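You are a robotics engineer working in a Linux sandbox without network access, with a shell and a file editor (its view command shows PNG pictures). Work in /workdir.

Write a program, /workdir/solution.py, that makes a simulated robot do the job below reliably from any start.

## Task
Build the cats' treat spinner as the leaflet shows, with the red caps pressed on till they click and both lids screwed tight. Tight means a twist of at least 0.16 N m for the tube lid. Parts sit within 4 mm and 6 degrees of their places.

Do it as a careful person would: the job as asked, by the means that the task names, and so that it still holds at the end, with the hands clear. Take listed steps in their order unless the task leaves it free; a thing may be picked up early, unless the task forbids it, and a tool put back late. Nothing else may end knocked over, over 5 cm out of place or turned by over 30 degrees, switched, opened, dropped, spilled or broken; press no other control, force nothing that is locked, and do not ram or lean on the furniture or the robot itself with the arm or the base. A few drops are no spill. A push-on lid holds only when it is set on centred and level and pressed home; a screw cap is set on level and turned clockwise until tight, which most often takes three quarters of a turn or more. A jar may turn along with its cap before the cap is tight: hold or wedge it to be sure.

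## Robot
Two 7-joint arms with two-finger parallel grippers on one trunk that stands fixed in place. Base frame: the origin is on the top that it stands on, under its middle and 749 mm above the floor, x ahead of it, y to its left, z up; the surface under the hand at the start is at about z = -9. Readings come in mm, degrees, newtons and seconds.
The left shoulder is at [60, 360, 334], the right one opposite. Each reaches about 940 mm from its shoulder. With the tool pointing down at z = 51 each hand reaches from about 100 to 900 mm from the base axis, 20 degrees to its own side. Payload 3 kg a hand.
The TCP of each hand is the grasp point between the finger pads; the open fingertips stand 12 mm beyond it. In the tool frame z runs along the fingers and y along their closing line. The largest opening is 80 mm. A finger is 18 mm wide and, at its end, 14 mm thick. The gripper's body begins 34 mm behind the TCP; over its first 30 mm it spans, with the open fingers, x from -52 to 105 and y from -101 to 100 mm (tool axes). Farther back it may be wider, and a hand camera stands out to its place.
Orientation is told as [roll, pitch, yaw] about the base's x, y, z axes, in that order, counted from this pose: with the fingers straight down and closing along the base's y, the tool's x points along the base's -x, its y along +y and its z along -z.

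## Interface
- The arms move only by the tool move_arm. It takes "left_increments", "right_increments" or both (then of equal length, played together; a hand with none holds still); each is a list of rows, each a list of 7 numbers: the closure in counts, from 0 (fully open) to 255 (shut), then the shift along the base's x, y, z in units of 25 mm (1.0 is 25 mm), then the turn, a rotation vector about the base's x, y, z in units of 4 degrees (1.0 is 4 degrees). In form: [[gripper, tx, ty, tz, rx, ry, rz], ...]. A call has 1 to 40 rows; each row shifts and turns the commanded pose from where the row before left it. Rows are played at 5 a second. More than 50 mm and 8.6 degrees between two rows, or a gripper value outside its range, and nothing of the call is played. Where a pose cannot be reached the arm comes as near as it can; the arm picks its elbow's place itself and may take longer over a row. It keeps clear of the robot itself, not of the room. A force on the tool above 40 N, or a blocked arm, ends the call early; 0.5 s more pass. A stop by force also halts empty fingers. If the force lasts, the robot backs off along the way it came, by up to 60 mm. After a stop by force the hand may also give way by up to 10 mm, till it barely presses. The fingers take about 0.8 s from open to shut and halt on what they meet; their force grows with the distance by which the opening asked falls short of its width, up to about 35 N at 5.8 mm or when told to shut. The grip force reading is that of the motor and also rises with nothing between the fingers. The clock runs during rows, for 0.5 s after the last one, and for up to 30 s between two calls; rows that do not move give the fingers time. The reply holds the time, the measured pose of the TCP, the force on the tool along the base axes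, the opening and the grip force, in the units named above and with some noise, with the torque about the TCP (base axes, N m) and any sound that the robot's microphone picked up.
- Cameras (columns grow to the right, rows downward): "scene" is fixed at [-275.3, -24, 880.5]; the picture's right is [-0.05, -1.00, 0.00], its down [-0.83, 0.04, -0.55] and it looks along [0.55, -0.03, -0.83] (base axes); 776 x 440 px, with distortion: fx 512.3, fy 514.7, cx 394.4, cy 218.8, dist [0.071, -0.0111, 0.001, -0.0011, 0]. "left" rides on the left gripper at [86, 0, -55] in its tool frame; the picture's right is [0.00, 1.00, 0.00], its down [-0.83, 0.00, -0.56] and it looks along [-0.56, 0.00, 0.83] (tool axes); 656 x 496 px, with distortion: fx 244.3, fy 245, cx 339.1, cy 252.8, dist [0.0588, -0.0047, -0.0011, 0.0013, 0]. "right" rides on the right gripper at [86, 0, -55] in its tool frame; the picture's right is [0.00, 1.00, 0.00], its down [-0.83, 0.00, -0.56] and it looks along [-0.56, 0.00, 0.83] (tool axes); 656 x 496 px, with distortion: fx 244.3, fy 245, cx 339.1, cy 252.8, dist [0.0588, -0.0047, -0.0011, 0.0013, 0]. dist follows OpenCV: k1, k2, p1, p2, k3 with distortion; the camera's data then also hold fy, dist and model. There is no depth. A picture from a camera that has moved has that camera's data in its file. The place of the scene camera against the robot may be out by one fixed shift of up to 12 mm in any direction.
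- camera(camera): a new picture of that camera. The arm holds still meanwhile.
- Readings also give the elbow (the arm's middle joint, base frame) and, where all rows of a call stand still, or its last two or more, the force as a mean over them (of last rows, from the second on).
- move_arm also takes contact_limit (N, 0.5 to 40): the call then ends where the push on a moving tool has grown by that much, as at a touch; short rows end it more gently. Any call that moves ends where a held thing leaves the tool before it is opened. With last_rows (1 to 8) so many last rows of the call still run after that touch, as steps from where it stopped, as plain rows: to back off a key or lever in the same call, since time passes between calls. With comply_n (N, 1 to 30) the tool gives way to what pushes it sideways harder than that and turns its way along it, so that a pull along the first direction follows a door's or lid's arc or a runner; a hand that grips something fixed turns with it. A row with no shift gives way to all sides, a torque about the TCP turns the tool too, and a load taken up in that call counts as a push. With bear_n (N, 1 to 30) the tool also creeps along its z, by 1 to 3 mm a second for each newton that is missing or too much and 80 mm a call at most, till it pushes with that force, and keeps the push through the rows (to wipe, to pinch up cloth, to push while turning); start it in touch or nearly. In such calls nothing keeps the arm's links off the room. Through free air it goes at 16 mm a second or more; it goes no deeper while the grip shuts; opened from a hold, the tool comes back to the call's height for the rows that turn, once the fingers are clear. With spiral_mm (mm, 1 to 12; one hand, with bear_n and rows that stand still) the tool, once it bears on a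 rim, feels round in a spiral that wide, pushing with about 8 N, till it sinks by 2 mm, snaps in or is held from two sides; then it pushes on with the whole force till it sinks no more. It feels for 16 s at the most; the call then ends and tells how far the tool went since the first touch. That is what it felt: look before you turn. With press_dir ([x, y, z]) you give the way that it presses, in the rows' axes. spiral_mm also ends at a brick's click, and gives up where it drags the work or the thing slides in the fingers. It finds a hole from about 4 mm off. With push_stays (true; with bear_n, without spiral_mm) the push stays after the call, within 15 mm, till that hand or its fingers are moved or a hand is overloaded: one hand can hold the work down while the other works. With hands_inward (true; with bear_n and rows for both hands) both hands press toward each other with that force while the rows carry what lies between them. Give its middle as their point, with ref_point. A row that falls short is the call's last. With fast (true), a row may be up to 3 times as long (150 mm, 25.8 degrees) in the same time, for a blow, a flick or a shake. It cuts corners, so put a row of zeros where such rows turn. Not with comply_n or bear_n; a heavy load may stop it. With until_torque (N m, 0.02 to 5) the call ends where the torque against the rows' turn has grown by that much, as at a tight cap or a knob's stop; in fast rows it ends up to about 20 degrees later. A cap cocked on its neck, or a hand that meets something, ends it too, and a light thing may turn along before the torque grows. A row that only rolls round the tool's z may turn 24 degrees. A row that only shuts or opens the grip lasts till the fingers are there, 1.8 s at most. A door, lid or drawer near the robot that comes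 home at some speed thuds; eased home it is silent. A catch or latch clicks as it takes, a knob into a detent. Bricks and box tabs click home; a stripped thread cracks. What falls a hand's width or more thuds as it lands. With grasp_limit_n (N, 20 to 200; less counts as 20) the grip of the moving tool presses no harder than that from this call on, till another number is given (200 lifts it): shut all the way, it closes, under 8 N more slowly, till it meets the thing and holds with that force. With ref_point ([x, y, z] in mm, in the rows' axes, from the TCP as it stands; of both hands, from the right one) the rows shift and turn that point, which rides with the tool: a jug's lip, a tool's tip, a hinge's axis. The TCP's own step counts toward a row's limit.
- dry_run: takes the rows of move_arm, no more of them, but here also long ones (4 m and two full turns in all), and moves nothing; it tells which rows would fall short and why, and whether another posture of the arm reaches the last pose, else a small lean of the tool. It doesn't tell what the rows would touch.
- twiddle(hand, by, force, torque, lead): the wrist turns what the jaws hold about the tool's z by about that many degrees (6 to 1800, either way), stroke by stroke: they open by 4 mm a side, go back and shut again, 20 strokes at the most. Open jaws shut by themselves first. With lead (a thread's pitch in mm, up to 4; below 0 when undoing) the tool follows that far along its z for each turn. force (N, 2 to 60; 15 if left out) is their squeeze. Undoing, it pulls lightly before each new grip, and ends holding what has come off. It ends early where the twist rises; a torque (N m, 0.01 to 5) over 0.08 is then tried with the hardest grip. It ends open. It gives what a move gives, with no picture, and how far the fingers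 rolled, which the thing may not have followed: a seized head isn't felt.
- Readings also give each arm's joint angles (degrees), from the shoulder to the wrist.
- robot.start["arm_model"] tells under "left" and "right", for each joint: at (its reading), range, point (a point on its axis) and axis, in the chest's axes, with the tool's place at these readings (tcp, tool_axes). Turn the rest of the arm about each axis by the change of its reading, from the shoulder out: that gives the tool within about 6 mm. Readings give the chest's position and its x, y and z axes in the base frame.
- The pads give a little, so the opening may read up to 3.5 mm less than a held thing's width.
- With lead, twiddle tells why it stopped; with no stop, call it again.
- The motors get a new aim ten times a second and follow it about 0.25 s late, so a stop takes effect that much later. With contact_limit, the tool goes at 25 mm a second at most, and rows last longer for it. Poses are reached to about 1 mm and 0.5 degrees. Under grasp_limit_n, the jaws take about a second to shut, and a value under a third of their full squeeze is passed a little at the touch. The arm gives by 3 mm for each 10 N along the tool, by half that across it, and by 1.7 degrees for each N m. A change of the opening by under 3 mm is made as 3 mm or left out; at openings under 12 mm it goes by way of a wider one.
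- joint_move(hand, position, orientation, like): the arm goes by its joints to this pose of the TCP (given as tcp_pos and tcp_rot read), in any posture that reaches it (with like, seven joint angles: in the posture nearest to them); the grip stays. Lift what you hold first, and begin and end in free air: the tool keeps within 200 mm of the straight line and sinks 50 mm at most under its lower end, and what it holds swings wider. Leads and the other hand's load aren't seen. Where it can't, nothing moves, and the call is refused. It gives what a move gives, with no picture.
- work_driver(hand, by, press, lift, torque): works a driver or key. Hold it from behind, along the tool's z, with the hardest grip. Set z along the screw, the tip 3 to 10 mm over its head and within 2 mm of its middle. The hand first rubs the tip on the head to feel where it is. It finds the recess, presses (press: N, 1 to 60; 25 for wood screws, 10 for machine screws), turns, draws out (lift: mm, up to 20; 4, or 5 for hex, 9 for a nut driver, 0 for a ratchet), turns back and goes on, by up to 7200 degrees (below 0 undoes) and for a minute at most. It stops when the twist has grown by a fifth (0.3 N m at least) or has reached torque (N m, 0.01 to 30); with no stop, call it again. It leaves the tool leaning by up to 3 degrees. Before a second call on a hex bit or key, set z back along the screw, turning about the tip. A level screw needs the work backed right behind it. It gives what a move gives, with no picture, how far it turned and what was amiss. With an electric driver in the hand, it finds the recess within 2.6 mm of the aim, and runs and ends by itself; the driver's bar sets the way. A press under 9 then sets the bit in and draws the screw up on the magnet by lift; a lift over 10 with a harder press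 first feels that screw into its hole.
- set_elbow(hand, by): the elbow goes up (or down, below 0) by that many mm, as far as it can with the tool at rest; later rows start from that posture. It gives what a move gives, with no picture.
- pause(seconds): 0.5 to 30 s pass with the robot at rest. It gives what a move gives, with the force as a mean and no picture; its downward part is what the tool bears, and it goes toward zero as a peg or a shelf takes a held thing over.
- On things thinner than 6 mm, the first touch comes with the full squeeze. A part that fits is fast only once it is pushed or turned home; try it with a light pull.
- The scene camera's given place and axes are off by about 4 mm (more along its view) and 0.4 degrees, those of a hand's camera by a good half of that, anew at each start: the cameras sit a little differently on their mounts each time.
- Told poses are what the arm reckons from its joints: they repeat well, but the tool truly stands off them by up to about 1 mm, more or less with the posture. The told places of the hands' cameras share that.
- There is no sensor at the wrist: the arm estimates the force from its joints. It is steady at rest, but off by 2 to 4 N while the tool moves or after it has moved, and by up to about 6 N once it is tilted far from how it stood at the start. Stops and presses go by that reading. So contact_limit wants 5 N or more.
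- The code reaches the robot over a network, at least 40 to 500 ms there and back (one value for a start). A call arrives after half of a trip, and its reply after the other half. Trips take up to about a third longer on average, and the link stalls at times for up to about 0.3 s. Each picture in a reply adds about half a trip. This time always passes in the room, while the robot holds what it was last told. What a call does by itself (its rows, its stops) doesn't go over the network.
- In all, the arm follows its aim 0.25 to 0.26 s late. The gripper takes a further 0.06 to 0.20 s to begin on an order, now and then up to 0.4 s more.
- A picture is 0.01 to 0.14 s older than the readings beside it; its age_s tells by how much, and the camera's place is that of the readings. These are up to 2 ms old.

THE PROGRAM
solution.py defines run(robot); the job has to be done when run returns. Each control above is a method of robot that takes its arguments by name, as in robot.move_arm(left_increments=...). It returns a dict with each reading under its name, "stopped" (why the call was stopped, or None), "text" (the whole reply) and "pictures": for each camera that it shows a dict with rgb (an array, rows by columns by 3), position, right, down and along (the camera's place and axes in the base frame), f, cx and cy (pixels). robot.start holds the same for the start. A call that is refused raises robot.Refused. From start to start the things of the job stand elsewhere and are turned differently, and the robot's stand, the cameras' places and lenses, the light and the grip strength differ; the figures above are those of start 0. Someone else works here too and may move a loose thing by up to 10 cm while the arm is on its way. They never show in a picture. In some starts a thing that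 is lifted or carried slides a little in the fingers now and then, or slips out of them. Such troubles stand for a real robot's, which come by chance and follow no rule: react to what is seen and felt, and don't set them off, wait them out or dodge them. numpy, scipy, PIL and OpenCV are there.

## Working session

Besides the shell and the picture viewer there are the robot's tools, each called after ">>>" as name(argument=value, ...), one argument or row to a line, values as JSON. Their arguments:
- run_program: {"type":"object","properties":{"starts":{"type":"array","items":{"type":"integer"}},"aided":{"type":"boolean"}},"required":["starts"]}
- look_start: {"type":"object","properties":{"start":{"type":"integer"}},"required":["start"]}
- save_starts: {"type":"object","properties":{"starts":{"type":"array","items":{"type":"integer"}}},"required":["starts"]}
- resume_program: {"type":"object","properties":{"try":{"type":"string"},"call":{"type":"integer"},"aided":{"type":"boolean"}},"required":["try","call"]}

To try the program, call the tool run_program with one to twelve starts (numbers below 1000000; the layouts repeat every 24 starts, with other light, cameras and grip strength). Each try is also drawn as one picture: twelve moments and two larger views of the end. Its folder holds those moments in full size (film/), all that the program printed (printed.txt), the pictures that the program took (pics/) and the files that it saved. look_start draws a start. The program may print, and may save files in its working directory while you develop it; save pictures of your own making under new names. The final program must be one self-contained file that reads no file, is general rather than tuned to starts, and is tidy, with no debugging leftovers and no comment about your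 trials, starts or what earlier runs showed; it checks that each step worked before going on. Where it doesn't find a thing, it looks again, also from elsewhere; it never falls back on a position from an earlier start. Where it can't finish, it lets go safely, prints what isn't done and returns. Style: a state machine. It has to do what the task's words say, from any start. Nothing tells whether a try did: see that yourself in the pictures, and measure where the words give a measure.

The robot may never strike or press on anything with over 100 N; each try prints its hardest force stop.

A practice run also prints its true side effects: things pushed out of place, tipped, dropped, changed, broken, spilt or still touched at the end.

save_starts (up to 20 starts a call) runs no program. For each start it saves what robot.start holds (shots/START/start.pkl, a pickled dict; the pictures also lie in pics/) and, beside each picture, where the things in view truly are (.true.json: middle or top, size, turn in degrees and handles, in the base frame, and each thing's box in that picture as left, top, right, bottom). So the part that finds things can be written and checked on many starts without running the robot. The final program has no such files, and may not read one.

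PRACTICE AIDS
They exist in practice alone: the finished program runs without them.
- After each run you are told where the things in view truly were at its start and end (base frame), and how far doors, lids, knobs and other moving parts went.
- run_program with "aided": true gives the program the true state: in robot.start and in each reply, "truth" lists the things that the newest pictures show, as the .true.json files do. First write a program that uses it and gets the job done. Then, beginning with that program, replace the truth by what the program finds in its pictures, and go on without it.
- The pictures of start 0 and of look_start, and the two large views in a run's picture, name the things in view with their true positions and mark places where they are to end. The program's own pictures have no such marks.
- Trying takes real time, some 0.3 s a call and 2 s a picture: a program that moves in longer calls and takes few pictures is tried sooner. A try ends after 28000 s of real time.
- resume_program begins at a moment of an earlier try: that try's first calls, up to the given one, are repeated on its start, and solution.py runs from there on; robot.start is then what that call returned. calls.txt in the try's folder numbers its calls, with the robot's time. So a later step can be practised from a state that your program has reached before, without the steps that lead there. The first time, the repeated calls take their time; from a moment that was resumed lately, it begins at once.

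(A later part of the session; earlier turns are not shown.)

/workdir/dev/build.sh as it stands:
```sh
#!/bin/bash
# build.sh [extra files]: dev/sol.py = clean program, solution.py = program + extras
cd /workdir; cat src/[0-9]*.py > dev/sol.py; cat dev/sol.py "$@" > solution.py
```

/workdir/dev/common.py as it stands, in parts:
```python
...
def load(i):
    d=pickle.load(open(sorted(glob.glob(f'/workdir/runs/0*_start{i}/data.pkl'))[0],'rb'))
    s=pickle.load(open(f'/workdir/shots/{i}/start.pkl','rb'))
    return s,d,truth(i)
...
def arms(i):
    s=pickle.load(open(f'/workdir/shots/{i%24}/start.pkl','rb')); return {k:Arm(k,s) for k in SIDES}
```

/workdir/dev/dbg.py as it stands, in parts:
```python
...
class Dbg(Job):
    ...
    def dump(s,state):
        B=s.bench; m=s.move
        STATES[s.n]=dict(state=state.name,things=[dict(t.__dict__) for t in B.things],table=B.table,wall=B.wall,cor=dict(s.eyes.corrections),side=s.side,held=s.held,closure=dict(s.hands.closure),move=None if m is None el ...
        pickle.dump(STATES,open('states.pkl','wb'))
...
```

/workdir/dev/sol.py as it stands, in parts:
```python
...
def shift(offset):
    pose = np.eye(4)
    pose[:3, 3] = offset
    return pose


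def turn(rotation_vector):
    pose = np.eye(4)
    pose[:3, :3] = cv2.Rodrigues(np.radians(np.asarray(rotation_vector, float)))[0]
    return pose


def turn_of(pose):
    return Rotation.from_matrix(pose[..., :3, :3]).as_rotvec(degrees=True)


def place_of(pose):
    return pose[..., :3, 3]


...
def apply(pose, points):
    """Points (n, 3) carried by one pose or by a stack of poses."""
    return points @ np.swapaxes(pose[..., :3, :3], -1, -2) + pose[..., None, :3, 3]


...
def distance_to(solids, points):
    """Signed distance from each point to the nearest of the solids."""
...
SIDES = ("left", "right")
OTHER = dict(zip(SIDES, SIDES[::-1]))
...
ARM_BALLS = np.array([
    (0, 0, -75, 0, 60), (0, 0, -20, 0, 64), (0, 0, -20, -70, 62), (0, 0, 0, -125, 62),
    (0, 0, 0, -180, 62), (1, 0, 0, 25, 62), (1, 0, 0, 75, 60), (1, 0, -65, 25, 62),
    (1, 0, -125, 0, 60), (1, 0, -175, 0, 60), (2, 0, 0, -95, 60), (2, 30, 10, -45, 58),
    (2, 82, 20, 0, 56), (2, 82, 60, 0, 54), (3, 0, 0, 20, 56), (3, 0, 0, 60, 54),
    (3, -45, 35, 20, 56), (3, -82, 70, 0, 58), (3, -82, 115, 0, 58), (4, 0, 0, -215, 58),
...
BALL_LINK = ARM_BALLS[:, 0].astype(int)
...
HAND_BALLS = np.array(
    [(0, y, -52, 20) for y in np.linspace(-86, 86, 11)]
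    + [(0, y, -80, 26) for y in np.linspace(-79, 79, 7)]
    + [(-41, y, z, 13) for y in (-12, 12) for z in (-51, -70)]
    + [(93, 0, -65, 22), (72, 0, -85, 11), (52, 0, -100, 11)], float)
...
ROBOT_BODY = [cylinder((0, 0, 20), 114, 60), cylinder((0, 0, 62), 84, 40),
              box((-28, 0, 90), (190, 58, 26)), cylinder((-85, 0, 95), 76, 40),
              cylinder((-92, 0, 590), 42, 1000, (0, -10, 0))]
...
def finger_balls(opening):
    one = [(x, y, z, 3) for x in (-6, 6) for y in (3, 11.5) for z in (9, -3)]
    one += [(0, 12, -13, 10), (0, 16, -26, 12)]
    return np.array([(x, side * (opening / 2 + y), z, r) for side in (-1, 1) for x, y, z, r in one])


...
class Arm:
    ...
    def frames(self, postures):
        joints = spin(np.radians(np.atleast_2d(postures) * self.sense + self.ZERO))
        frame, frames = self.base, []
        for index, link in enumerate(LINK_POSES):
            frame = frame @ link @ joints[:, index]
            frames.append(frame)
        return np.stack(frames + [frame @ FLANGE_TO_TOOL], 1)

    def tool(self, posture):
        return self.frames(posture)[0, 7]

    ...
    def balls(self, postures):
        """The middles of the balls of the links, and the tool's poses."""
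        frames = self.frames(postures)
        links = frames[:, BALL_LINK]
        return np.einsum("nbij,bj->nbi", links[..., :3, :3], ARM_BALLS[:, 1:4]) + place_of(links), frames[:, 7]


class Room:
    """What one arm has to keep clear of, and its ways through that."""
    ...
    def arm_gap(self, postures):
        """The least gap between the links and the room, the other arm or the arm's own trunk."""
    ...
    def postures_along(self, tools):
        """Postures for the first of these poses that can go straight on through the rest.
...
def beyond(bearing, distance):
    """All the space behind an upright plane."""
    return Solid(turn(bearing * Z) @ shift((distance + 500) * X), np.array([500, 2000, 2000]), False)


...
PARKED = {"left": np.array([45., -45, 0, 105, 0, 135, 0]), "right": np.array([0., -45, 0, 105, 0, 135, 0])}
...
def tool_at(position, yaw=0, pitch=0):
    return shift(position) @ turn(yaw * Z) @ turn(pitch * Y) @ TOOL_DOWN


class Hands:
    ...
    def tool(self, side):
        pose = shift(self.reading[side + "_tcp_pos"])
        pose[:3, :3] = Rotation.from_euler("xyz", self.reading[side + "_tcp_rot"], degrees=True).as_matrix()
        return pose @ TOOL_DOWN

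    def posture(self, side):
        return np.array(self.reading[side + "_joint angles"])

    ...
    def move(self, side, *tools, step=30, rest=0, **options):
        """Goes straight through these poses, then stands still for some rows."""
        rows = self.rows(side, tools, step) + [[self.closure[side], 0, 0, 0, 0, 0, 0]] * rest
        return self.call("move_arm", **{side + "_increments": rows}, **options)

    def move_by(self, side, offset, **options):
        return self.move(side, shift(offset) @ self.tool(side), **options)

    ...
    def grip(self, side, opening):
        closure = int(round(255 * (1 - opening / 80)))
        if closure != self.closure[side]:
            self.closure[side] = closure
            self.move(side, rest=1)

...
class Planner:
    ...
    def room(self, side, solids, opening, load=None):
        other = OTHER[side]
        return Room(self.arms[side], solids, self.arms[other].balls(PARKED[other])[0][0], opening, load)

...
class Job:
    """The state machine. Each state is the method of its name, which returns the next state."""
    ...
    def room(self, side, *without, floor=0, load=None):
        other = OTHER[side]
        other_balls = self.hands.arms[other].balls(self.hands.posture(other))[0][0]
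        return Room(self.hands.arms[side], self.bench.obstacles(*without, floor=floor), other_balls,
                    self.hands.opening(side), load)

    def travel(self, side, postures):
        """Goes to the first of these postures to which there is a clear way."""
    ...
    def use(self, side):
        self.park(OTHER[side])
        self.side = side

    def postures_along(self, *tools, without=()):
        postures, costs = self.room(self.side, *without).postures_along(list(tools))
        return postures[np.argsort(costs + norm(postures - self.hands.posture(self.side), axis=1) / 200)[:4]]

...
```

>>> run_program(
  starts=[0,2,3,4,5,6,7,8],
  aided=true,
)

```text
start 0: the program ran to its end; ended at 470 s after 255 calls; force stops 0; side effects: none; picture: runs/016_start0/film.png
truly, at the start (base frame, mm): spinner board middle [242.0, -165.0, 7.0], turned 41.0 degrees; slotted upright middle [27.0, 163.0, -1.0], turned 39.0 degrees; slotted upright middle [102.0, 99.0, -1.0], turned 33.0 degrees; slotted upright middle [227.0, -12.0, -1.0], turned 51.0 degrees; treat tube middle [528.0, -273.0, 38.0], turned 129.0 degrees; treat tube middle [377.0, -439.0, 38.0], turned 174.0 degrees; end cap middle [415.0, 170.0, -1.0], turned 28.0 degrees; end cap middle [439.0, 10.0, -1.0], turned 21.0 degrees; end cap middle [157.0, 259.0, -1.0], turned -109.0 degrees; tube lid middle [457.0, -87.0, -1.0], turned 143.0 degrees; tube lid middle [345.0, -299.0, -1.0], turned 43.0 degrees; leaflet middle [736.0, -177.0, 123.0], turned -52.0 degrees
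truly, at the end (base frame, mm): spinner board middle [243.0, -165.0, 7.0], turned 41.0 degrees; slotted upright middle [302.0, -114.0, 65.0], turned -139.0 degrees; slotted upright middle [243.0, -165.0, 65.0], turned -139.0 degrees; slotted upright middle [184.0, -216.0, 65.0], turned -139.0 degrees; treat tube middle [273.0, -140.0, 96.0], turned 41.0 degrees; treat tube middle [214.0, -190.0, 96.0], turned -139.0 degrees; end cap middle [302.0, -114.0, 132.0], turned -140.0 degrees; end cap middle [243.0, -165.0, 132.0], turned 41.0 degrees; end cap middle [157.0, 259.0, -1.0], turned -109.0 degrees; tube lid middle [457.0, -87.0, -1.0], turned 143.0 degrees; tube lid middle [345.0, -299.0, -1.0], turned 43.0 degrees

start 2: the program ran to its end; ended at 388 s after 251 calls; force stops 0; side effects: none; picture: runs/016_start2/film.png
truly, at the start (base frame, mm): spinner board middle [348.0, -117.0, 14.0], turned -53.0 degrees; slotted upright middle [138.0, 203.0, 5.0], turned 22.0 degrees; slotted upright middle [218.0, 144.0, 5.0], turned 33.0 degrees; slotted upright middle [147.0, -3.0, 5.0], turned 38.0 degrees; treat tube middle [399.0, -346.0, 45.0], turned 62.0 degrees; treat tube middle [447.0, -426.0, 45.0], turned 6.0 degrees; end cap middle [315.0, 135.0, 6.0], turned 108.0 degrees; end cap middle [444.0, -51.0, 6.0], turned 42.0 degrees; end cap middle [276.0, 283.0, 6.0], turned -106.0 degrees; tube lid middle [266.0, -305.0, 5.0], turned 121.0 degrees; tube lid middle [503.0, -290.0, 5.0], turned -132.0 degrees; leaflet middle [744.0, -209.0, 130.0], turned -54.0 degrees
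truly, at the end (base frame, mm): spinner board middle [348.0, -117.0, 14.0], turned -53.0 degrees; slotted upright middle [348.0, -117.0, 72.0], turned 127.0 degrees; slotted upright middle [301.0, -55.0, 72.0], turned 127.0 degrees; slotted upright middle [394.0, -180.0, 72.0], turned 127.0 degrees; treat tube middle [371.0, -149.0, 103.0], turned 127.0 degrees; treat tube middle [325.0, -86.0, 103.0], turned 127.0 degrees; end cap middle [301.0, -55.0, 139.0], turned 127.0 degrees; end cap middle [394.0, -180.0, 139.0], turned 127.0 degrees; end cap middle [347.0, -117.0, 139.0], turned -53.0 degrees; tube lid middle [266.0, -305.0, 5.0], turned 121.0 degrees; tube lid middle [503.0, -290.0, 5.0], turned -132.0 degrees

start 3: the program ran to its end; ended at 454 s after 276 calls; force stops 0; side effects: none; picture: runs/016_start3/film.png
truly, at the start (base frame, mm): spinner board middle [386.0, -156.0, 12.0], turned -49.0 degrees; slotted upright middle [102.0, 108.0, 3.0], turned 50.0 degrees; slotted upright middle [149.0, 60.0, 3.0], turned 44.0 degrees; slotted upright middle [176.0, -74.0, 3.0], turned 33.0 degrees; treat tube middle [353.0, -350.0, 43.0], turned 162.0 degrees; treat tube middle [703.0, -384.0, 43.0], turned 165.0 degrees; end cap middle [320.0, 8.0, 4.0], turned 149.0 degrees; end cap middle [242.0, 196.0, 4.0], turned -89.0 degrees; end cap middle [216.0, -156.0, 4.0], turned -75.0 degrees; tube lid middle [237.0, -273.0, 4.0], turned -132.0 degrees; tube lid middle [652.0, -468.0, 4.0], turned 60.0 degrees; leaflet middle [733.0, -167.0, 128.0], turned -45.0 degrees
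truly, at the end (base frame, mm): spinner board middle [385.0, -159.0, 12.0], turned -49.0 degrees; slotted upright middle [385.0, -159.0, 70.0], turned 131.0 degrees; slotted upright middle [334.0, -101.0, 70.0], turned 131.0 degrees; slotted upright middle [436.0, -218.0, 70.0], turned 131.0 degrees; treat tube middle [359.0, -130.0, 101.0], turned 131.0 degrees; treat tube middle [411.0, -189.0, 101.0], turned -49.0 degrees; end cap middle [385.0, -159.0, 137.0], turned -49.0 degrees; end cap middle [436.0, -218.0, 137.0], turned -49.0 degrees; end cap middle [334.0, -101.0, 137.0], turned -49.0 degrees; tube lid middle [237.0, -273.0, 4.0], turned -132.0 degrees; tube lid middle [652.0, -468.0, 4.0], turned 60.0 degrees

start 4: the program ran to its end; ended at 146 s after 89 calls; force stops 0; side effects: none; picture: runs/016_start4/film.png
truly, at the start (base frame, mm): spinner board middle [381.0, -165.0, 9.0], turned -50.0 degrees; slotted upright middle [150.0, 192.0, 1.0], turned 35.0 degrees; slotted upright middle [213.0, 101.0, 1.0], turned 46.0 degrees; slotted upright middle [234.0, -48.0, 1.0], turned 60.0 degrees; treat tube middle [405.0, -381.0, 40.0], turned -50.0 degrees; treat tube middle [672.0, -389.0, 40.0], turned -41.0 degrees; end cap middle [128.0, -95.0, 1.0], turned 34.0 degrees; end cap middle [392.0, 13.0, 1.0], turned 30.0 degrees; end cap middle [2.0, 112.0, 1.0], turned 43.0 degrees; tube lid middle [222.0, -180.0, 1.0], turned -118.0 degrees; tube lid middle [457.0, -479.0, 1.0], turned -40.0 degrees; leaflet middle [672.0, -104.0, 125.0], turned -61.0 degrees
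truly, at the end (base frame, mm): spinner board middle [381.0, -165.0, 9.0], turned -50.0 degrees; slotted upright middle [150.0, 192.0, 1.0], turned 35.0 degrees; slotted upright middle [331.0, -105.0, 67.0], turned 130.0 degrees; slotted upright middle [381.0, -165.0, 67.0], turned 130.0 degrees; treat tube middle [405.0, -381.0, 40.0], turned -50.0 degrees; treat tube middle [672.0, -389.0, 40.0], turned -41.0 degrees; end cap middle [128.0, -95.0, 1.0], turned 34.0 degrees; end cap middle [392.0, 13.0, 1.0], turned 30.0 degrees; end cap middle [2.0, 112.0, 1.0], turned 43.0 degrees; tube lid middle [222.0, -180.0, 1.0], turned -118.0 degrees; tube lid middle [457.0, -479.0, 1.0], turned -40.0 degrees

start 5: the program ran to its end; ended at 737 s after 375 calls; force stops 0; side effects: none; picture: runs/016_start5/film.png
truly, at the start (base frame, mm): spinner board middle [349.0, -229.0, 7.0], turned 22.0 degrees; slotted upright middle [128.0, 154.0, -2.0], turned 14.0 degrees; slotted upright middle [188.0, 87.0, -2.0], turned 35.0 degrees; slotted upright middle [151.0, -56.0, -2.0], turned 56.0 degrees; treat tube middle [597.0, -324.0, 38.0], turned -162.0 degrees; treat tube middle [520.0, -419.0, 38.0], turned -84.0 degrees; end cap middle [518.0, 98.0, -1.0], turned 14.0 degrees; end cap middle [353.0, 63.0, -1.0], turned 33.0 degrees; end cap middle [344.0, 207.0, -1.0], turned -9.0 degrees; tube lid middle [304.0, -69.0, -1.0], turned -156.0 degrees; tube lid middle [451.0, -499.0, -1.0], turned -147.0 degrees; leaflet middle [702.0, -153.0, 123.0], turned -53.0 degrees
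truly, at the end (base frame, mm): spinner board middle [349.0, -229.0, 7.0], turned 21.0 degrees; slotted upright middle [421.0, -201.0, 65.0], turned -159.0 degrees; slotted upright middle [276.0, -258.0, 65.0], turned -158.0 degrees; slotted upright middle [348.0, -229.0, 65.0], turned -158.0 degrees; treat tube middle [384.0, -215.0, 96.0], turned -158.0 degrees; treat tube middle [312.0, -244.0, 96.0], turned 21.0 degrees; end cap middle [276.0, -258.0, 132.0], turned -158.0 degrees; end cap middle [348.0, -229.0, 132.0], turned 22.0 degrees; end cap middle [421.0, -201.0, 132.0], turned -159.0 degrees; tube lid middle [312.0, -244.0, 140.0], turned -68.0 degrees; tube lid middle [384.0, -213.0, 140.0], turned 82.0 degrees

start 6: the program ran to its end; ended at 117 s after 65 calls; force stops 0; side effects: none; picture: runs/016_start6/film.png
truly, at the start (base frame, mm): spinner board middle [319.0, -142.0, 8.0], turned 124.0 degrees; slotted upright middle [65.0, 153.0, -1.0], turned 33.0 degrees; slotted upright middle [197.0, 134.0, -1.0], turned 10.0 degrees; slotted upright middle [264.0, 46.0, -1.0], turned 39.0 degrees; treat tube middle [500.0, -257.0, 39.0], turned 20.0 degrees; treat tube middle [526.0, -379.0, 39.0], turned 147.0 degrees; end cap middle [441.0, 37.0, 0.0], turned 162.0 degrees; end cap middle [137.0, 250.0, 0.0], turned -119.0 degrees; end cap middle [347.0, 195.0, 0.0], turned -179.0 degrees; tube lid middle [641.0, -357.0, 0.0], turned 90.0 degrees; tube lid middle [261.0, -431.0, 0.0], turned -60.0 degrees; leaflet middle [778.0, -232.0, 124.0], turned -57.0 degrees
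truly, at the end (base frame, mm): spinner board middle [319.0, -142.0, 8.0], turned 124.0 degrees; slotted upright middle [65.0, 153.0, -1.0], turned 33.0 degrees; slotted upright middle [223.0, 126.0, -1.0], turned 66.0 degrees; slotted upright middle [276.0, -77.0, 66.0], turned 124.0 degrees; treat tube middle [500.0, -257.0, 39.0], turned 20.0 degrees; treat tube middle [526.0, -379.0, 39.0], turned 147.0 degrees; end cap middle [441.0, 37.0, 0.0], turned 162.0 degrees; end cap middle [137.0, 250.0, 0.0], turned -119.0 degrees; end cap middle [347.0, 195.0, 0.0], turned -179.0 degrees; tube lid middle [641.0, -357.0, 0.0], turned 90.0 degrees; tube lid middle [261.0, -431.0, 0.0], turned -60.0 degrees

start 7: the program ran to its end; ended at 80 s after 37 calls; force stops 0; side effects: none; picture: runs/016_start7/film.png
truly, at the start (base frame, mm): spinner board middle [266.0, -203.0, 13.0], turned -152.0 degrees; slotted upright middle [99.0, 150.0, 4.0], turned 60.0 degrees; slotted upright middle [225.0, 94.0, 4.0], turned 34.0 degrees; slotted upright middle [134.0, -96.0, 4.0], turned 59.0 degrees; treat tube middle [412.0, -436.0, 44.0], turned -25.0 degrees; treat tube middle [530.0, -336.0, 44.0], turned -147.0 degrees; end cap middle [422.0, -80.0, 5.0], turned 34.0 degrees; end cap middle [409.0, 103.0, 5.0], turned -148.0 degrees; end cap middle [381.0, 220.0, 5.0], turned -114.0 degrees; tube lid middle [497.0, -167.0, 5.0], turned -157.0 degrees; tube lid middle [473.0, -538.0, 5.0], turned -103.0 degrees; leaflet middle [774.0, -219.0, 129.0], turned -56.0 degrees
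truly, at the end (base frame, mm): spinner board middle [266.0, -203.0, 13.0], turned -152.0 degrees; slotted upright middle [99.0, 150.0, 4.0], turned 60.0 degrees; slotted upright middle [225.0, 94.0, 4.0], turned 34.0 degrees; slotted upright middle [126.0, -149.0, 4.0], turned 27.0 degrees; treat tube middle [412.0, -436.0, 44.0], turned -25.0 degrees; treat tube middle [530.0, -336.0, 44.0], turned -147.0 degrees; end cap middle [422.0, -80.0, 5.0], turned 34.0 degrees; end cap middle [409.0, 103.0, 5.0], turned -148.0 degrees; end cap middle [381.0, 220.0, 5.0], turned -114.0 degrees; tube lid middle [497.0, -167.0, 5.0], turned -157.0 degrees; tube lid middle [473.0, -538.0, 5.0], turned -103.0 degrees

start 8: the program ran to its end; ended at 209 s after 110 calls; force stops 0; side effects: ws post2 is still touched; picture: runs/016_start8/film.png
truly, at the start (base frame, mm): spinner board middle [341.0, -103.0, 10.0], turned 123.0 degrees; slotted upright middle [119.0, 170.0, 1.0], turned -2.0 degrees; slotted upright middle [134.0, 48.0, 1.0], turned 32.0 degrees; slotted upright middle [190.0, -1.0, 1.0], turned 34.0 degrees; treat tube middle [419.0, -326.0, 41.0], turned -29.0 degrees; treat tube middle [423.0, -554.0, 41.0], turned 37.0 degrees; end cap middle [568.0, -19.0, 2.0], turned 86.0 degrees; end cap middle [450.0, 192.0, 2.0], turned -65.0 degrees; end cap middle [339.0, 128.0, 2.0], turned 137.0 degrees; tube lid middle [130.0, -126.0, 1.0], turned -58.0 degrees; tube lid middle [302.0, -313.0, 1.0], turned -63.0 degrees; leaflet middle [709.0, -260.0, 126.0], turned -65.0 degrees
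truly, at the end (base frame, mm): spinner board middle [341.0, -103.0, 10.0], turned 123.0 degrees; slotted upright middle [299.0, -37.0, 68.0], turned 123.0 degrees; slotted upright middle [341.0, -103.0, 68.0], turned 123.0 degrees; slotted upright middle [180.0, -360.0, 635.0], turned 1.0 degrees; treat tube middle [419.0, -326.0, 41.0], turned -29.0 degrees; treat tube middle [423.0, -554.0, 41.0], turned 37.0 degrees; end cap middle [568.0, -19.0, 2.0], turned 86.0 degrees; end cap middle [450.0, 192.0, 2.0], turned -65.0 degrees; end cap middle [339.0, 128.0, 2.0], turned 137.0 degrees; tube lid middle [130.0, -126.0, 1.0], turned -58.0 degrees; tube lid middle [302.0, -313.0, 1.0], turned -63.0 degrees
```

```bash
cd /workdir; ls runs | tail -8
```

```text
016_start0
016_start2
016_start3
016_start4
016_start5
016_start6
016_start7
016_start8
```

```bash
cd /workdir; sed -i 's/s\/ \\\[\\\]\$\/\//s\/ \\[\\]$\/\/; s\/stopped in row [0-9]* ([a-z]* hand): \/\/; s\/the force on the tool changed.*\/touch\/; s\/the [a-z]* tool went since the first touch\/went\/; s\/it sank and bears.*\/sank\//' dev/L; for i in 0 2 3 4 6 7 8; do echo "== $i"; dev/L 016_start$i | grep -B5 SETBACK | cut -c1-200; done; echo; dev/L 016_start5 | grep -B2 -A2 SCREW | cut -c1-200
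```

```text
== 0
#243 446s CHECK (3) 0.99/78 [0.7 -0.3 0.3] [0.1 0.3 -0.5] err[0.6 0.8 0.8] tilt0
#243 446s CHOOSE (6) cap right seat None cost 7.1 slant 15 open 38 at [156.8 261. -0.9] to [380. 80. -0.2]
 #249 loose cap ([-0.3, -1.9, -0. ]), 0.5) err[-0.5 0.2 0.1] tilt0
 #252 loose cap ([-0.1, -0.3, -0. ]), 0.2) err[-0.6 -0.1 0.1] tilt0
 #253 mv [156.8 260.5 96.6] F [0.5 -0.1 2.8] o 39.0
#253 465s GRASP (1) SETBACK the fingers met something beside the cap
== 2
 #239 mv [349.3 -115.4 146.9] F [-1.9 1.6 1.7] o 46.3 h 1.6 ['went: [0.3, 1.8, -6.7]', 'sank
 #241 mv [348.6 -115.7 145.1] F [-5.9 -3.7 17.7] o 46.3 h -0.2 ['heard: snap']
#242 372s PRESS (8) 
#246 376s CHECK (4) 0.96/71 [1. 0.1 -0.2] [0. -0.2 -0.1] err[1. -1.1 -0.2] tilt0
#246 376s CHOOSE (4) lid left seat 0 cost 0.7 slant 0 open 65 at [265.2 -308.1 5.7]
#250 386s APPROACH (9) SETBACK joint_move was refused: it found no way there; nothing moved
== 3
 #266 mv [333.6 -100.9 143.8] F [-1. -1.2 3.3] o 46.4 h 1.0
 #268 mv [334.4 -101.5 142.6] F [-1.1 1.9 16.7] o 46.4 h -0.2 ['heard: snap']
#269 443s PRESS (8) 
#273 446s CHECK (3) 1.00/78 [-0.9 0. -0.6] [0.3 0.3 -0.2] err[-0.8 0.4 0.4] tilt0
#273 446s CHOOSE (3) lid left seat 1 cost 0.9 slant 0 open 65 at [235.9 -273.8 3.7]
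#275 451s APPROACH (2) SETBACK joint_move was refused: it found no way there; nothing moved
== 4
#79 131s CHECK (3) 0.91/109 [1. -0.4 0.6] [-0.4 -0.6 1.6] err[-0.1 -0.1 -0.1] tilt0
#79 131s CHOOSE (0) upright right seat 0 cost 3.3 slant 45 open 56 at [149.4 192.4 1.1]
 #83 loose upright ([1.4, -0.7, -0.1]), 0.1) err[0.8 -0.3 -0. ] tilt90
 #86 loose upright ([-0.1, -0.1, -0.1]), 0.1) err[0.7 -0.3 -0.2] tilt90
 #87 mv [191.9 222.4 117.4] F [1.5 1.8 0.4] o 55.8
#87 141s GRASP (1) SETBACK the fingers met something beside the upright
== 6
#50 88s CHOOSE (1) upright right seat 1 cost 1.5 slant 55 open 56 at [198.1 133.1 0.7]
 #56 loose upright ([-1.4, 0. , -0.1]), -0.1) err[-0.3 -0.9 1.6] tilt90
 #59 loose upright ([-0.3, 0.3, -0.2]), 0.0) err[-0.6 -0.6 1.4] tilt90
 #60 mv [237.3 140.9 7.6] F [-0.8 -0.1 1.3] o 56.2
 #63 joint_move [269.7 82. 239.7] F [1. 0.3 -2.3] o 0.0 h 143.7 ['heard: thud', 'stopped (right hand): the held thing left the tool; the commanded pose is now the measured one']
#63 113s CARRY (3) SETBACK the right arm was stopped on its way
== 7
#25 39s SURVEY (83) -3.3 (32, np.int64(665))
#25 39s CHOOSE (5) upright left seat 0 cost 1.6 slant 45 open 56 at [134.3 -97.5 4.5]
 #29 loose upright ([-0.7, -0.4, -0.1]), -0.1) err[-0.4 -1.8 0.4] tilt90
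 #32 loose upright ([-0.1, 0.2, -0.2]), 0.1) err[-0.5 -1.6 0.2] tilt90
 #33 mv [153.2 -65.4 11.7] F [-0.3 -0.4 2.6] o 55.9
#36 76s CARRY (1) SETBACK joint_move was refused: it found no way there; nothing moved
== 8
#96 183s LAY_DOWN (5) 
#96 183s CHOOSE (0) upright right seat 0 cost 1.4 slant 55 open 56 at [219.9 160.1 1.1]
 #101 loose upright ([0.9, -0.3, -0.2]), 0.1) err[0.8 -0.2 -0.2] tilt90
 #104 loose upright ([-0.3, 0.5, -0.5]), 0.0) err[0.5 0.3 -0.7] tilt90
 #105 mv [249.8 190. 8.5] F [0.5 -1.4 5. ] o 55.6
#108 204s CARRY (1) SETBACK joint_move was refused: it found no way there; nothing moved

 #318 twiddle [313.7 -242.1 149. ] F [3.6 -1.8 -0.3] o 74.4 ['fingers rolled: 43.0', 'strokes: 2', 'stopped: the twist at the wrist rose to the torque asked for']
 #320 twiddle [313. -242.3 149.6] F [0.5 -1.9 -0.4] o 74.2 ['fingers rolled: 16.0', 'strokes: 2', 'stopped: the twist at the wrist rose to the torque asked for']
#320 577s SCREW (134) 
#324 581s CHECK (4) 0.93/161 [-2. -0.6 -5.5] [-0.3 0.7 60.8] err[1.5 0.6 3.6] tilt0
#324 581s CHOOSE (2) lid right seat 1 cost 2.1 slant 15 open 65 at [454. -498.4 -1.9]
--
 #368 twiddle [386.6 -214.4 148.8] F [0.6 1. -0.6] o 74.2 ['fingers rolled: 43.0', 'strokes: 2', 'stopped: the twist at the wrist rose to the torque asked for']
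 #370 twiddle [386.3 -214.2 150.2] F [-1.7 -1. -0.1] o 74.2 ['fingers rolled: 8.0', 'strokes: 2', 'stopped: the twist at the wrist rose to the torque asked for']
#370 730s SCREW (126) 
#374 734s CHECK (4) 0.86/155 [2. -0.3 -5.1] [0.8 0.8 60. ] err[2.9 -1.5 3.4] tilt3
#374 734s CHOOSE (0) 
```

```bash
cd /workdir/dev; cat > C <<'E'
#!/usr/bin/env python
# C run calls...
import sys,pickle,numpy as np
np.set_printoptions(precision=1,suppress=True,linewidth=200)
S=pickle.load(open(f'/workdir/runs/{sys.argv[1]}/states.pkl','rb'))
for n in map(int,sys.argv[2:]):
    if ('call',n) not in S: continue
    c,k,R=S['call',n]; s=k.get('hand') or ('left' if 'left_increments' in k else 'right')
    a={x:(np.sum(v,0)[1:]*[25,25,25,4,4,4] if 'incr' in x else np.array(v)) for x,v in k.items() if x not in('hand','orientation')}
    print(n,c,s,*a.values(),'->',R[s+'_tcp_pos'],R[s+'_joint angles'],R[s+'_opening'],{x:v for x,v in R.items() if v and not x.startswith(('left_','right_','chest','truth','time')) and 'allow' not in x})
E
chmod +x C; ./C 016_start0 247 250 253; ./C 016_start4 81 84 87; ./C 016_start2 247 248 249; ./C 016_start3 274; ./C 016_start7 34 35;  ./C 016_start8 107; ./C 016_start6 61 62 63; grep -c . ../runs/016_start2/calls.txt
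```

```text
247 joint_move right [156.8 261.  121.1] [ 60.1  31.2  19.5 111.3   8.1  37.7 -90.5] -> [156.8, 261.4, 121.5] [61.4, 30.9, 18.2, 111.3, 9.1, 37.8, -91.1] 39.0 {}
250 move_arm right [ -0.3  -2.1 -75.4  -0.1   0.1   0.4] -> [156.8, 260.4, 96.5] [61.5, 33.7, 18.1, 111.2, 8.6, 35.2, -91.4] 39.0 {'right hand out of reach, approached as far as the arm can': "row 3 (row 3: the arm would meet the robot's body; short by 13.0 mm and 0.0 degrees)"}
253 move_arm right [ -0.4  -1.6 -90.5  -0.1   0.1   0.6] 10 -> [156.8, 260.5, 96.6] [61.5, 33.7, 18.1, 111.2, 8.6, 35.1, -91.4] 39.0 {'right hand out of reach, approached as far as the arm can': "row 1 (row 1: the arm would meet the robot's body; short by 5.0 mm and 0.0 degrees)"}
81 joint_move right [191.9 222.4 123.6] [73.  47.2 -5.2 79.4 26.4 93.8 24.8] -> [191.8, 223.0, 124.1] [72.2, 47.2, -4.1, 79.4, 25.6, 93.6, 25.3] 55.8 {}
84 move_arm right [  1.2  -1.1 -75.7  -0.1   0.1   0. ] -> [192.1, 222.5, 117.6] [72.2, 47.7, -4.0, 79.4, 25.7, 93.0, 25.1] 55.8 {'right hand out of reach, approached as far as the arm can': "row 1 (row 1: the arm would meet the robot's body; short by 6.0 mm and 0.0 degrees)"}
87 move_arm right [   1.2   -0.6 -109.1   -0.1    0.1    0.1] 10 -> [191.9, 222.4, 117.4] [72.2, 47.7, -4.0, 79.5, 25.7, 93.0, 25.1] 55.8 {'right hand out of reach, approached as far as the arm can': "row 1 (row 1: the arm would meet the robot's body; short by 5.0 mm and 0.0 degrees)"}
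247 joint_move right [ 217.8 -360.2  656.6] [  0. -45.   0. 105.   0. 135.   0.] -> [217.7, -360.6, 656.8] [0.7, -44.9, -0.3, 104.9, -0.1, 135.1, 0.4] 58.2 {}
248 move_arm left [0 0 0 0 0 0] -> [171.3, 247.8, 656.4] [44.0, -45.1, 0.4, 105.1, 0.2, 134.8, -0.8] 65.3 {}
249 joint_move left [321.3 -89.7 480. ] [ 64.1  -2.1  -6.6  97.9   5.9  92.3 -56.8] -> [320.4, -90.3, 479.8] [59.4, -1.9, -1.9, 97.6, 6.1, 92.5, -57.1] 65.3 {}
274 move_arm left [0 0 0 0 0 0] -> [333.1, -100.4, 234.0] [65.1, 4.6, -5.9, 128.6, 0.7, 45.9, 9.5] 65.2 {}
34 move_arm left [0 0 0 0 0 0] -> [153.2, -65.3, 11.7] [63.8, 26.3, 6.4, 143.2, 119.0, 36.5, 11.3] 40.0 {}
35 move_arm left [ -0.1  -0.3 115.   -0.3   0.2   0.3] -> [153.2, -65.9, 126.8] [62.4, 4.3, 9.9, 152.0, 104.1, 33.2, 33.5] 40.0 {}
107 move_arm right [ -0.6  -0.3 114.3   0.   -0.1   0.1] -> [249.5, 189.7, 121.9] [61.8, 40.8, 6.2, 88.9, 8.9, 83.4, 19.0] 40.0 {}
61 move_arm right [0 0 0 0 0 0] -> [237.4, 140.9, 7.6] [49.1, 41.8, 14.6, 111.4, 21.8, 52.1, 35.2] 39.6 {}
62 move_arm right [  0.4  -0.3 115.3   0.    0.4   0.3] -> [238.2, 140.7, 123.0] [47.1, 27.8, 16.2, 114.2, 22.1, 63.4, 38.7] 39.6 {}
63 joint_move right [288.9   7.9 323.3] [  22.7  -20.3   16.7  147.7   65.8   68.7 -146.3] -> [269.7, 82.0, 239.7] [42.4, -4.9, 24.6, 140.4, -14.5, 39.5, 0.4] 0.0 {'stopped': 'stopped (right hand): the held thing left the tool; the commanded pose is now the measured one', 'heard': 'thud', 'stopped (right hand)': 'the held thing left the tool; the commanded pose is now the measured one'}
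250
```

```bash
cd /workdir/dev; cat > t15.py <<'E'
from common import *
D=[]
for i in (0,2,3,4,5,6,7,8):
    S=pickle.load(open(f'/workdir/runs/016_start{i}/states.pkl','rb')); prev=None
    for key in sorted(k for k in S if isinstance(k,tuple) and k[0]=='call'):
        c,k,R=S[key]
        if c=='joint_move' and prev:
            s=k['hand']; e=np.abs(np.subtract(R[s+'_joint angles'],k['like'])).max(); d=np.abs(np.subtract(prev[s+'_joint angles'],k['like']))
            D.append(e)
            if e>9: print(i,key[1],np.array(prev[s+'_joint angles']),np.array(k['like']),np.array(R[s+'_joint angles']))
        prev=R
print(len(D),np.percentile(D,[50,90,99]))
A=arms(6)['right'];a=np.array([47.1, 27.8, 16.2, 114.2, 22.1, 63.4, 38.7]);m=np.array([42.4, -4.9, 24.6, 140.4, -14.5, 39.5, 0.4]);g=[22.7,-20.3,16.7,147.7,65.8,68.7,-146.3]
print(turn_of(A.tool(g)@inv(A.tool(a))),turn_of(A.tool(m)@inv(A.tool(a))))
for i,q,o in((0,[61.5, 33.7, 18.1, 111.2, 8.6, 35.2, -91.4],39),(4,[72.2, 47.7, -4.0, 79.4, 25.7, 93.0, 25.1],56)):
    A=arms(i); ob=A['left'].balls(PARKED['left'])[0][0]; print(Room(A['right'],[],ob,o).arm_gap(np.array([q])))
    print(place_of(A['right'].frames(q)[0]).round()); 
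print(place_of(A['left'].frames(PARKED['left'])[0]).round())
E
python t15.py
```

```text
3 39 [  32.     4.1   -0.4  135.    48.5   79.  -114.7] [  16.61   -3.59    4.89  149.     54.7    71.86 -145.81] [  26.5   -3.4   -4.9  148.8   54.1   71.6 -145.2]
4 54 [  29.7   -4.9   -9.2  150.1   53.2   71.  -145.1] [ 48.82  -3.12 -10.17 144.17  30.01  69.14 -81.86] [ 36.3  -2.9   2.3 144.   30.6  69.7 -82.2]
5 137 [  5.2   2.4 -15.8 139.8  22.2  44.4  56.9] [ -3.62   1.95  -0.15 140.19 -20.88  44.13 -57.71] [  6.4   2.  -10.1 140.2 -20.6  43.9 -58. ]
5 153 [  1.3   2.  -12.  140.2  21.3  44.2  57.2] [-13.68   1.95   9.91 140.31 -21.51  44.01 -57.84] [  3.    1.9  -6.7 140.5 -21.1  43.6 -58.3]
6 63 [ 47.1  27.8  16.2 114.2  22.1  63.4  38.7] [  22.67  -20.35   16.66  147.72   65.79   68.66 -146.31] [ 42.4  -4.9  24.6 140.4 -14.5  39.5   0.4]
7 37 [ 62.4   4.3   9.9 152.  104.1  33.2  33.5] [ 40.34 -28.89   2.6  127.35  23.23 111.52  16.67] [ 58.2  -5.6   9.3 140.6  58.5  51.6  56.1]
268 [ 1.18  4.47 13.89]
[ 98.14 -45.81 112.79] [ 19.49 -37.78  68.26]
[14.62]
[[  60. -360.  334.]
 [  60. -360.  334.]
 [ 144. -206.  597.]
 [ 152. -136.  553.]
 [ 176.  160.  297.]
 [ 176.  160.  297.]
 [ 207.  243.  297.]
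 [ 157.  260.   97.]]
[19.1]
[[  60. -360.  334.]
 [  60. -360.  334.]
 [ 131. -138.  547.]
 [ 154.  -87.  486.]
 [ 286.  244.  321.]
 [ 286.  244.  321.]
 [ 311.  307.  264.]
 [ 192.  223.  118.]]
[[ 60. 360. 334.]
 [ 60. 360. 334.]
 [-98. 518. 557.]
 [-57. 477. 616.]
 [149. 271. 879.]
 [149. 271. 879.]
 [209. 211. 856.]
 [171. 248. 656.]]
```

```bash
cd /workdir/dev; cat > t16.py <<'E'
from common import *
for i,s,a,m,g in((6,'right',[47.1, 27.8, 16.2, 114.2, 22.1, 63.4, 38.7],[42.4, -4.9, 24.6, 140.4, -14.5, 39.5, 0.4],[22.7,-20.3,16.7,147.7,65.8,68.7,-146.3]),(7,'left',[62.4,4.3,9.9,152.,104.1,33.2,33.5],[58.2,-5.6,9.3,140.6,58.5,51.6,56.1],[40.34,-28.89,2.6,127.35,23.23,111.52,16.67])):
    A=arms(i)[s]
    for q in [*np.linspace(a,g,6),m]: T=A.tool(q); print(place_of(T),turn_of(T@inv(A.tool(a))),T[:3,2])
E
python t16.py; sed -n '61,65p' ../runs/016_start6/calls.txt; sed -n '34,37p' ../runs/016_start7/calls.txt
```

```text
[237.17 140.8  122.74] [0. 0. 0.] [-0.57 -0.11 -0.82]
[253.72 117.03 174.6 ] [24.31  3.78 19.75] [-0.61  0.04 -0.79]
[266.29  90.87 220.71] [49.19  1.38 39.76] [-0.62  0.19 -0.76]
[275.6   63.55 260.8 ] [72.12 -7.84 61.15] [-0.6   0.35 -0.72]
[282.64  35.89 294.87] [ 89.88 -23.89  85.13] [-0.54  0.51 -0.67]
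[288.46   8.21 323.16] [ 98.14 -45.81 112.79] [-0.45  0.65 -0.61]
[269.63  82.97 239.55] [ 19.49 -37.78  68.26] [ 0.22  0.01 -0.98]
[152.79 -65.77 126.63] [0. 0. 0.] [-0.37 -0.6  -0.71]
[ 159.79 -111.92  219.08] [-15.35  -2.38 -17.99] [-0.54 -0.63 -0.56]
[ 163.76 -109.33  304.  ] [-24.56  -6.76 -36.74] [-0.68 -0.52 -0.52]
[171.96 -66.93 370.18] [-26.59 -11.43 -54.91] [-0.74 -0.34 -0.58]
[188.69   4.97 420.95] [-21.35 -14.56 -70.48] [-0.7  -0.14 -0.7 ]
[209.08  98.29 468.29] [-10.16 -14.61 -81.03] [-0.6   0.07 -0.8 ]
[ 160.64 -118.87  261.87] [ -0.86  -5.08 -27.21] [-0.55 -0.39 -0.74]
61 107.7 s move_arm
62 109.9 s move_arm
63 112.8 s joint_move
64 114.7 s joint_move
65 116.7 s joint_move
34 73.9 s move_arm
35 76.4 s move_arm
36 79.4 s joint_move
```

```bash
cd /workdir && cat > dev/x2.py <<'E'
import pickle
def run(robot):
    J=Job(robot);H=J.hands;B=J.bench;B.table=-4;out=[];rng=np.random.default_rng(1)
    B.bounds=lambda:[beyond(14,700)]
    for s in SIDES:
        x,_,z=place_of(H.tool(s)); H.move_by(s,(np.clip(430-x,-120,0),0,420-z))
    for n in range(60):
        s='right' if n<30 else 'left'; sg=1 if s=='right' else -1
        tgt=[(60,360*sg),(60,360*sg),(0,0),(0,0),(60,-360*sg)][n%5]
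        try:
            J.use(s); H.grip(s,56)
            for _ in range(200):
                a=rng.uniform(-60,60)-np.sign(tgt[1])*25; d=turn(a*Z)[:3,0]; z=rng.uniform(110,250) if tgt[1]<0 else rng.uniform(45,250)
                T=tool_at(np.array([*tgt,z])+d*(330 if tgt[1] else 250),rng.uniform(-180,180),rng.uniform(-55,45))
                p,c=J.room(s,floor=10).postures_along([shift(80*Z)@T,T])
                if len(p) and c[0]<4: break
            J.travel(s,p[:2]); H.move(s,T)
            H.move(s,shift(-d*200)@T,step=6); R=H.reading
            out.append((s,n%5,{k:H.posture(k) for k in SIDES},[v for k,v in R.items() if 'reach' in k],R['stopped']))
            H.move(s,T,shift(90*Z)@T)
        except Setback as e: out.append(str(e))
        pickle.dump(out,open('probe.pkl','wb'))
E
dev/build.sh dev/x2.py
```

```text
(no output)
```

>>> run_program(
  starts=[1],
  aided=true,
)

```text
start 1: the program ran to its end; ended at 931 s after 281 calls; force stops 0; side effects: none; picture: runs/017_start1/film.png
truly, at the start (base frame, mm): spinner board middle [461.0, -145.0, 13.0], turned -69.0 degrees; slotted upright middle [180.0, 178.0, 4.0], turned -14.0 degrees; slotted upright middle [337.0, 115.0, 4.0], turned 4.0 degrees; slotted upright middle [261.0, -87.0, 4.0], turned 25.0 degrees; treat tube middle [413.0, -370.0, 44.0], turned -92.0 degrees; treat tube middle [482.0, -557.0, 44.0], turned 73.0 degrees; end cap middle [585.0, 181.0, 5.0], turned -65.0 degrees; end cap middle [393.0, 309.0, 5.0], turned 15.0 degrees; end cap middle [331.0, 311.0, 5.0], turned 119.0 degrees; tube lid middle [556.0, -411.0, 4.0], turned 28.0 degrees; tube lid middle [278.0, -278.0, 4.0], turned -171.0 degrees; leaflet middle [742.0, -372.0, 129.0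], turned -72.0 degrees
truly, at the end (base frame, mm): spinner board middle [461.0, -145.0, 13.0], turned -69.0 degrees; slotted upright middle [180.0, 178.0, 4.0], turned -14.0 degrees; slotted upright middle [337.0, 115.0, 4.0], turned 4.0 degrees; slotted upright middle [261.0, -87.0, 4.0], turned 25.0 degrees; treat tube middle [413.0, -370.0, 44.0], turned -92.0 degrees; treat tube middle [482.0, -557.0, 44.0], turned 73.0 degrees; end cap middle [585.0, 181.0, 5.0], turned -65.0 degrees; end cap middle [393.0, 309.0, 5.0], turned 15.0 degrees; end cap middle [331.0, 311.0, 5.0], turned 119.0 degrees; tube lid middle [556.0, -411.0, 4.0], turned 28.0 degrees; tube lid middle [278.0, -278.0, 4.0], turned -171.0 degrees
```

```bash
cd /workdir/dev; cat > t17.py <<'E'
from common import *
A=arms(1)
for o in sorted(pickle.load(open('../runs/017_start1/probe.pkl','rb')),key=lambda o:str(o[1])):
    if isinstance(o,str): print(o);continue
    s,k,q,why,st=o
    if not(st or why and 'body' in why[0]): continue
    L,T=A[s].balls(q[s]); L=L[0];T=T[0]; F=finger_balls(56)
    P=np.vstack([L,apply(T,HAND_BALLS[:,:3]),apply(T,F[:,:3])]); R=np.r_[ARM_BALLS[:,4],HAND_BALLS[:,3],F[:,3]]
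    N=['L%d'%l for l in BALL_LINK]+['hand']*18+['plug']*4+['cam']*3+['fin']*len(F); mv=np.array([n not in('L0','L1') for n in N]); end=np.array([n not in('L0','L1','L2','L3') for n in N])
    O=A[OTHER[s]].balls(q[OTHER[s]])[0][0]
    c=[]
    D=norm(P[:,None]-O,axis=2)-R[:,None]-ARM_BALLS[:,4]; i,j=np.unravel_index(D.argmin(),D.shape); c.append((D[i,j],N[i],'other%d'%j))
    D=norm(P[:,None]-L[:10],axis=2)-R[:,None]-ARM_BALLS[:10,4]+1e3*~end[:,None]; i,j=np.unravel_index(D.argmin(),D.shape); c.append((D[i,j],N[i],'own%d'%j))
    for j,b in enumerate(ROBOT_BODY): D=distance_to([b],P)-R+1e3*~mv; i=D.argmin(); c.append((D[i],N[i],'body%d'%j,P[i].round()))
    c.sort(key=first); print(s[0],k,*['%.0f %s'%(x[0],' '.join(map(str,x[1:]))) for x in c[:2]],sep=' | ',end=' '); print(st and st[:60] or '')
E
python t17.py
```

```text
r | 0 | -8 L4 body4 [ 13.   2. 374.] | 51 hand other0 
r | 0 | 28 hand body5 [142. 258. 123.] | 45 hand body6 [132. 256.  96.] 
r | 0 | 27 hand body5 [175. 355. 163.] | 34 hand other4 
r | 0 | 21 L4 other1 | 28 plug body5 [171. 324. 135.] 
l | 0 | 19 L5 other6 | 23 hand body7 [  82. -253.  170.] 
r | 1 | 30 hand body5 [172. 302. 139.] | 45 hand other4 
r | 2 | -21 hand body2 [ 64.  11. 102.] | 2 hand body1 [ 47.  11. 103.] 
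r | 2 | -8 L4 body4 [  9.  12. 384.] | 32 fin body2 [ 50.  -0. 138.] 
r | 2 | -24 hand body2 [44. 19. 99.] | -2 hand body1 [44. 19. 99.] 
r | 2 | -5 L5 body4 [-11.  56. 316.] | 15 cam body2 [ 16.  64. 115.] 
l | 2 | 26 hand body7 [ 156. -296.  165.] | 34 hand other4 
l | 2 | -8 L5 body4 [ 15.  33. 281.] | 33 plug body2 [ 95.  61. 122.] 
r | 3 | 1 hand body4 [-11. -40. 286.] | 91 fin body2 [ 37. -32. 197.] 
r | 3 | -7 hand body4 [ -1. -10. 261.] | 98 fin body2 [ 33. -47. 202.] 
r | 3 | -1 hand body4 [ 15. -28. 152.] | 0 fin body2 [ 70. -15.  99.] 
r | 3 | -0 L4 body4 [-31. -71. 324.] | 16 fin body2 [ 68. -12. 122.] 
r | 3 | -3 hand body4 [ 14. -25. 205.] | 24 cam body2 [104.  15. 131.] 
r | 3 | -9 fin body2 [ 36. -23.  97.] | 12 fin body1 [ 36. -23.  97.] 
l | 3 | -9 cam body4 [ -4.  -9. 279.] | 90 fin body2 [ 79.  38. 194.] 
l | 3 | 1 hand body4 [ 23.  -9. 171.] | 12 fin body2 [ 59. -42. 110.] 
l | 3 | -14 L5 body4 [-17.  38. 391.] | 74 L5 own0 
l | 3 | 33 hand body4 [ 45.  29. 238.] | 42 fin body2 [ 64. -15. 148.] 
l | 3 | -13 fin body2 [60.  5. 80.] | -7 fin body1 [38. -2. 73.] 
r | 4 | -2 L2 body4 [-23. -59. 447.] | 29 L5 own6 
r | 4 | 11 hand own2 | 88 fin body7 [ 190. -384.  211.] 
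r | 4 | 10 L2 body4 [-100.  -71.  368.] | 20 hand own6 
r | 4 | -5 hand own6 | 27 L3 body4 [ 37. -36. 404.] 
l | 4 | -49 L4 own0 | -10 L3 body4 [-53.  67. 367.] 
l | 4 | 24 L5 own6 | 91 L5 body5 [201. 256. 238.] 
l | 4 | 59 L5 own6 | 75 hand body5 [229. 371. 146.] 
joint_move was refused: it found no way there; nothing moved
joint_move was refused: it found no way there; nothing moved
```

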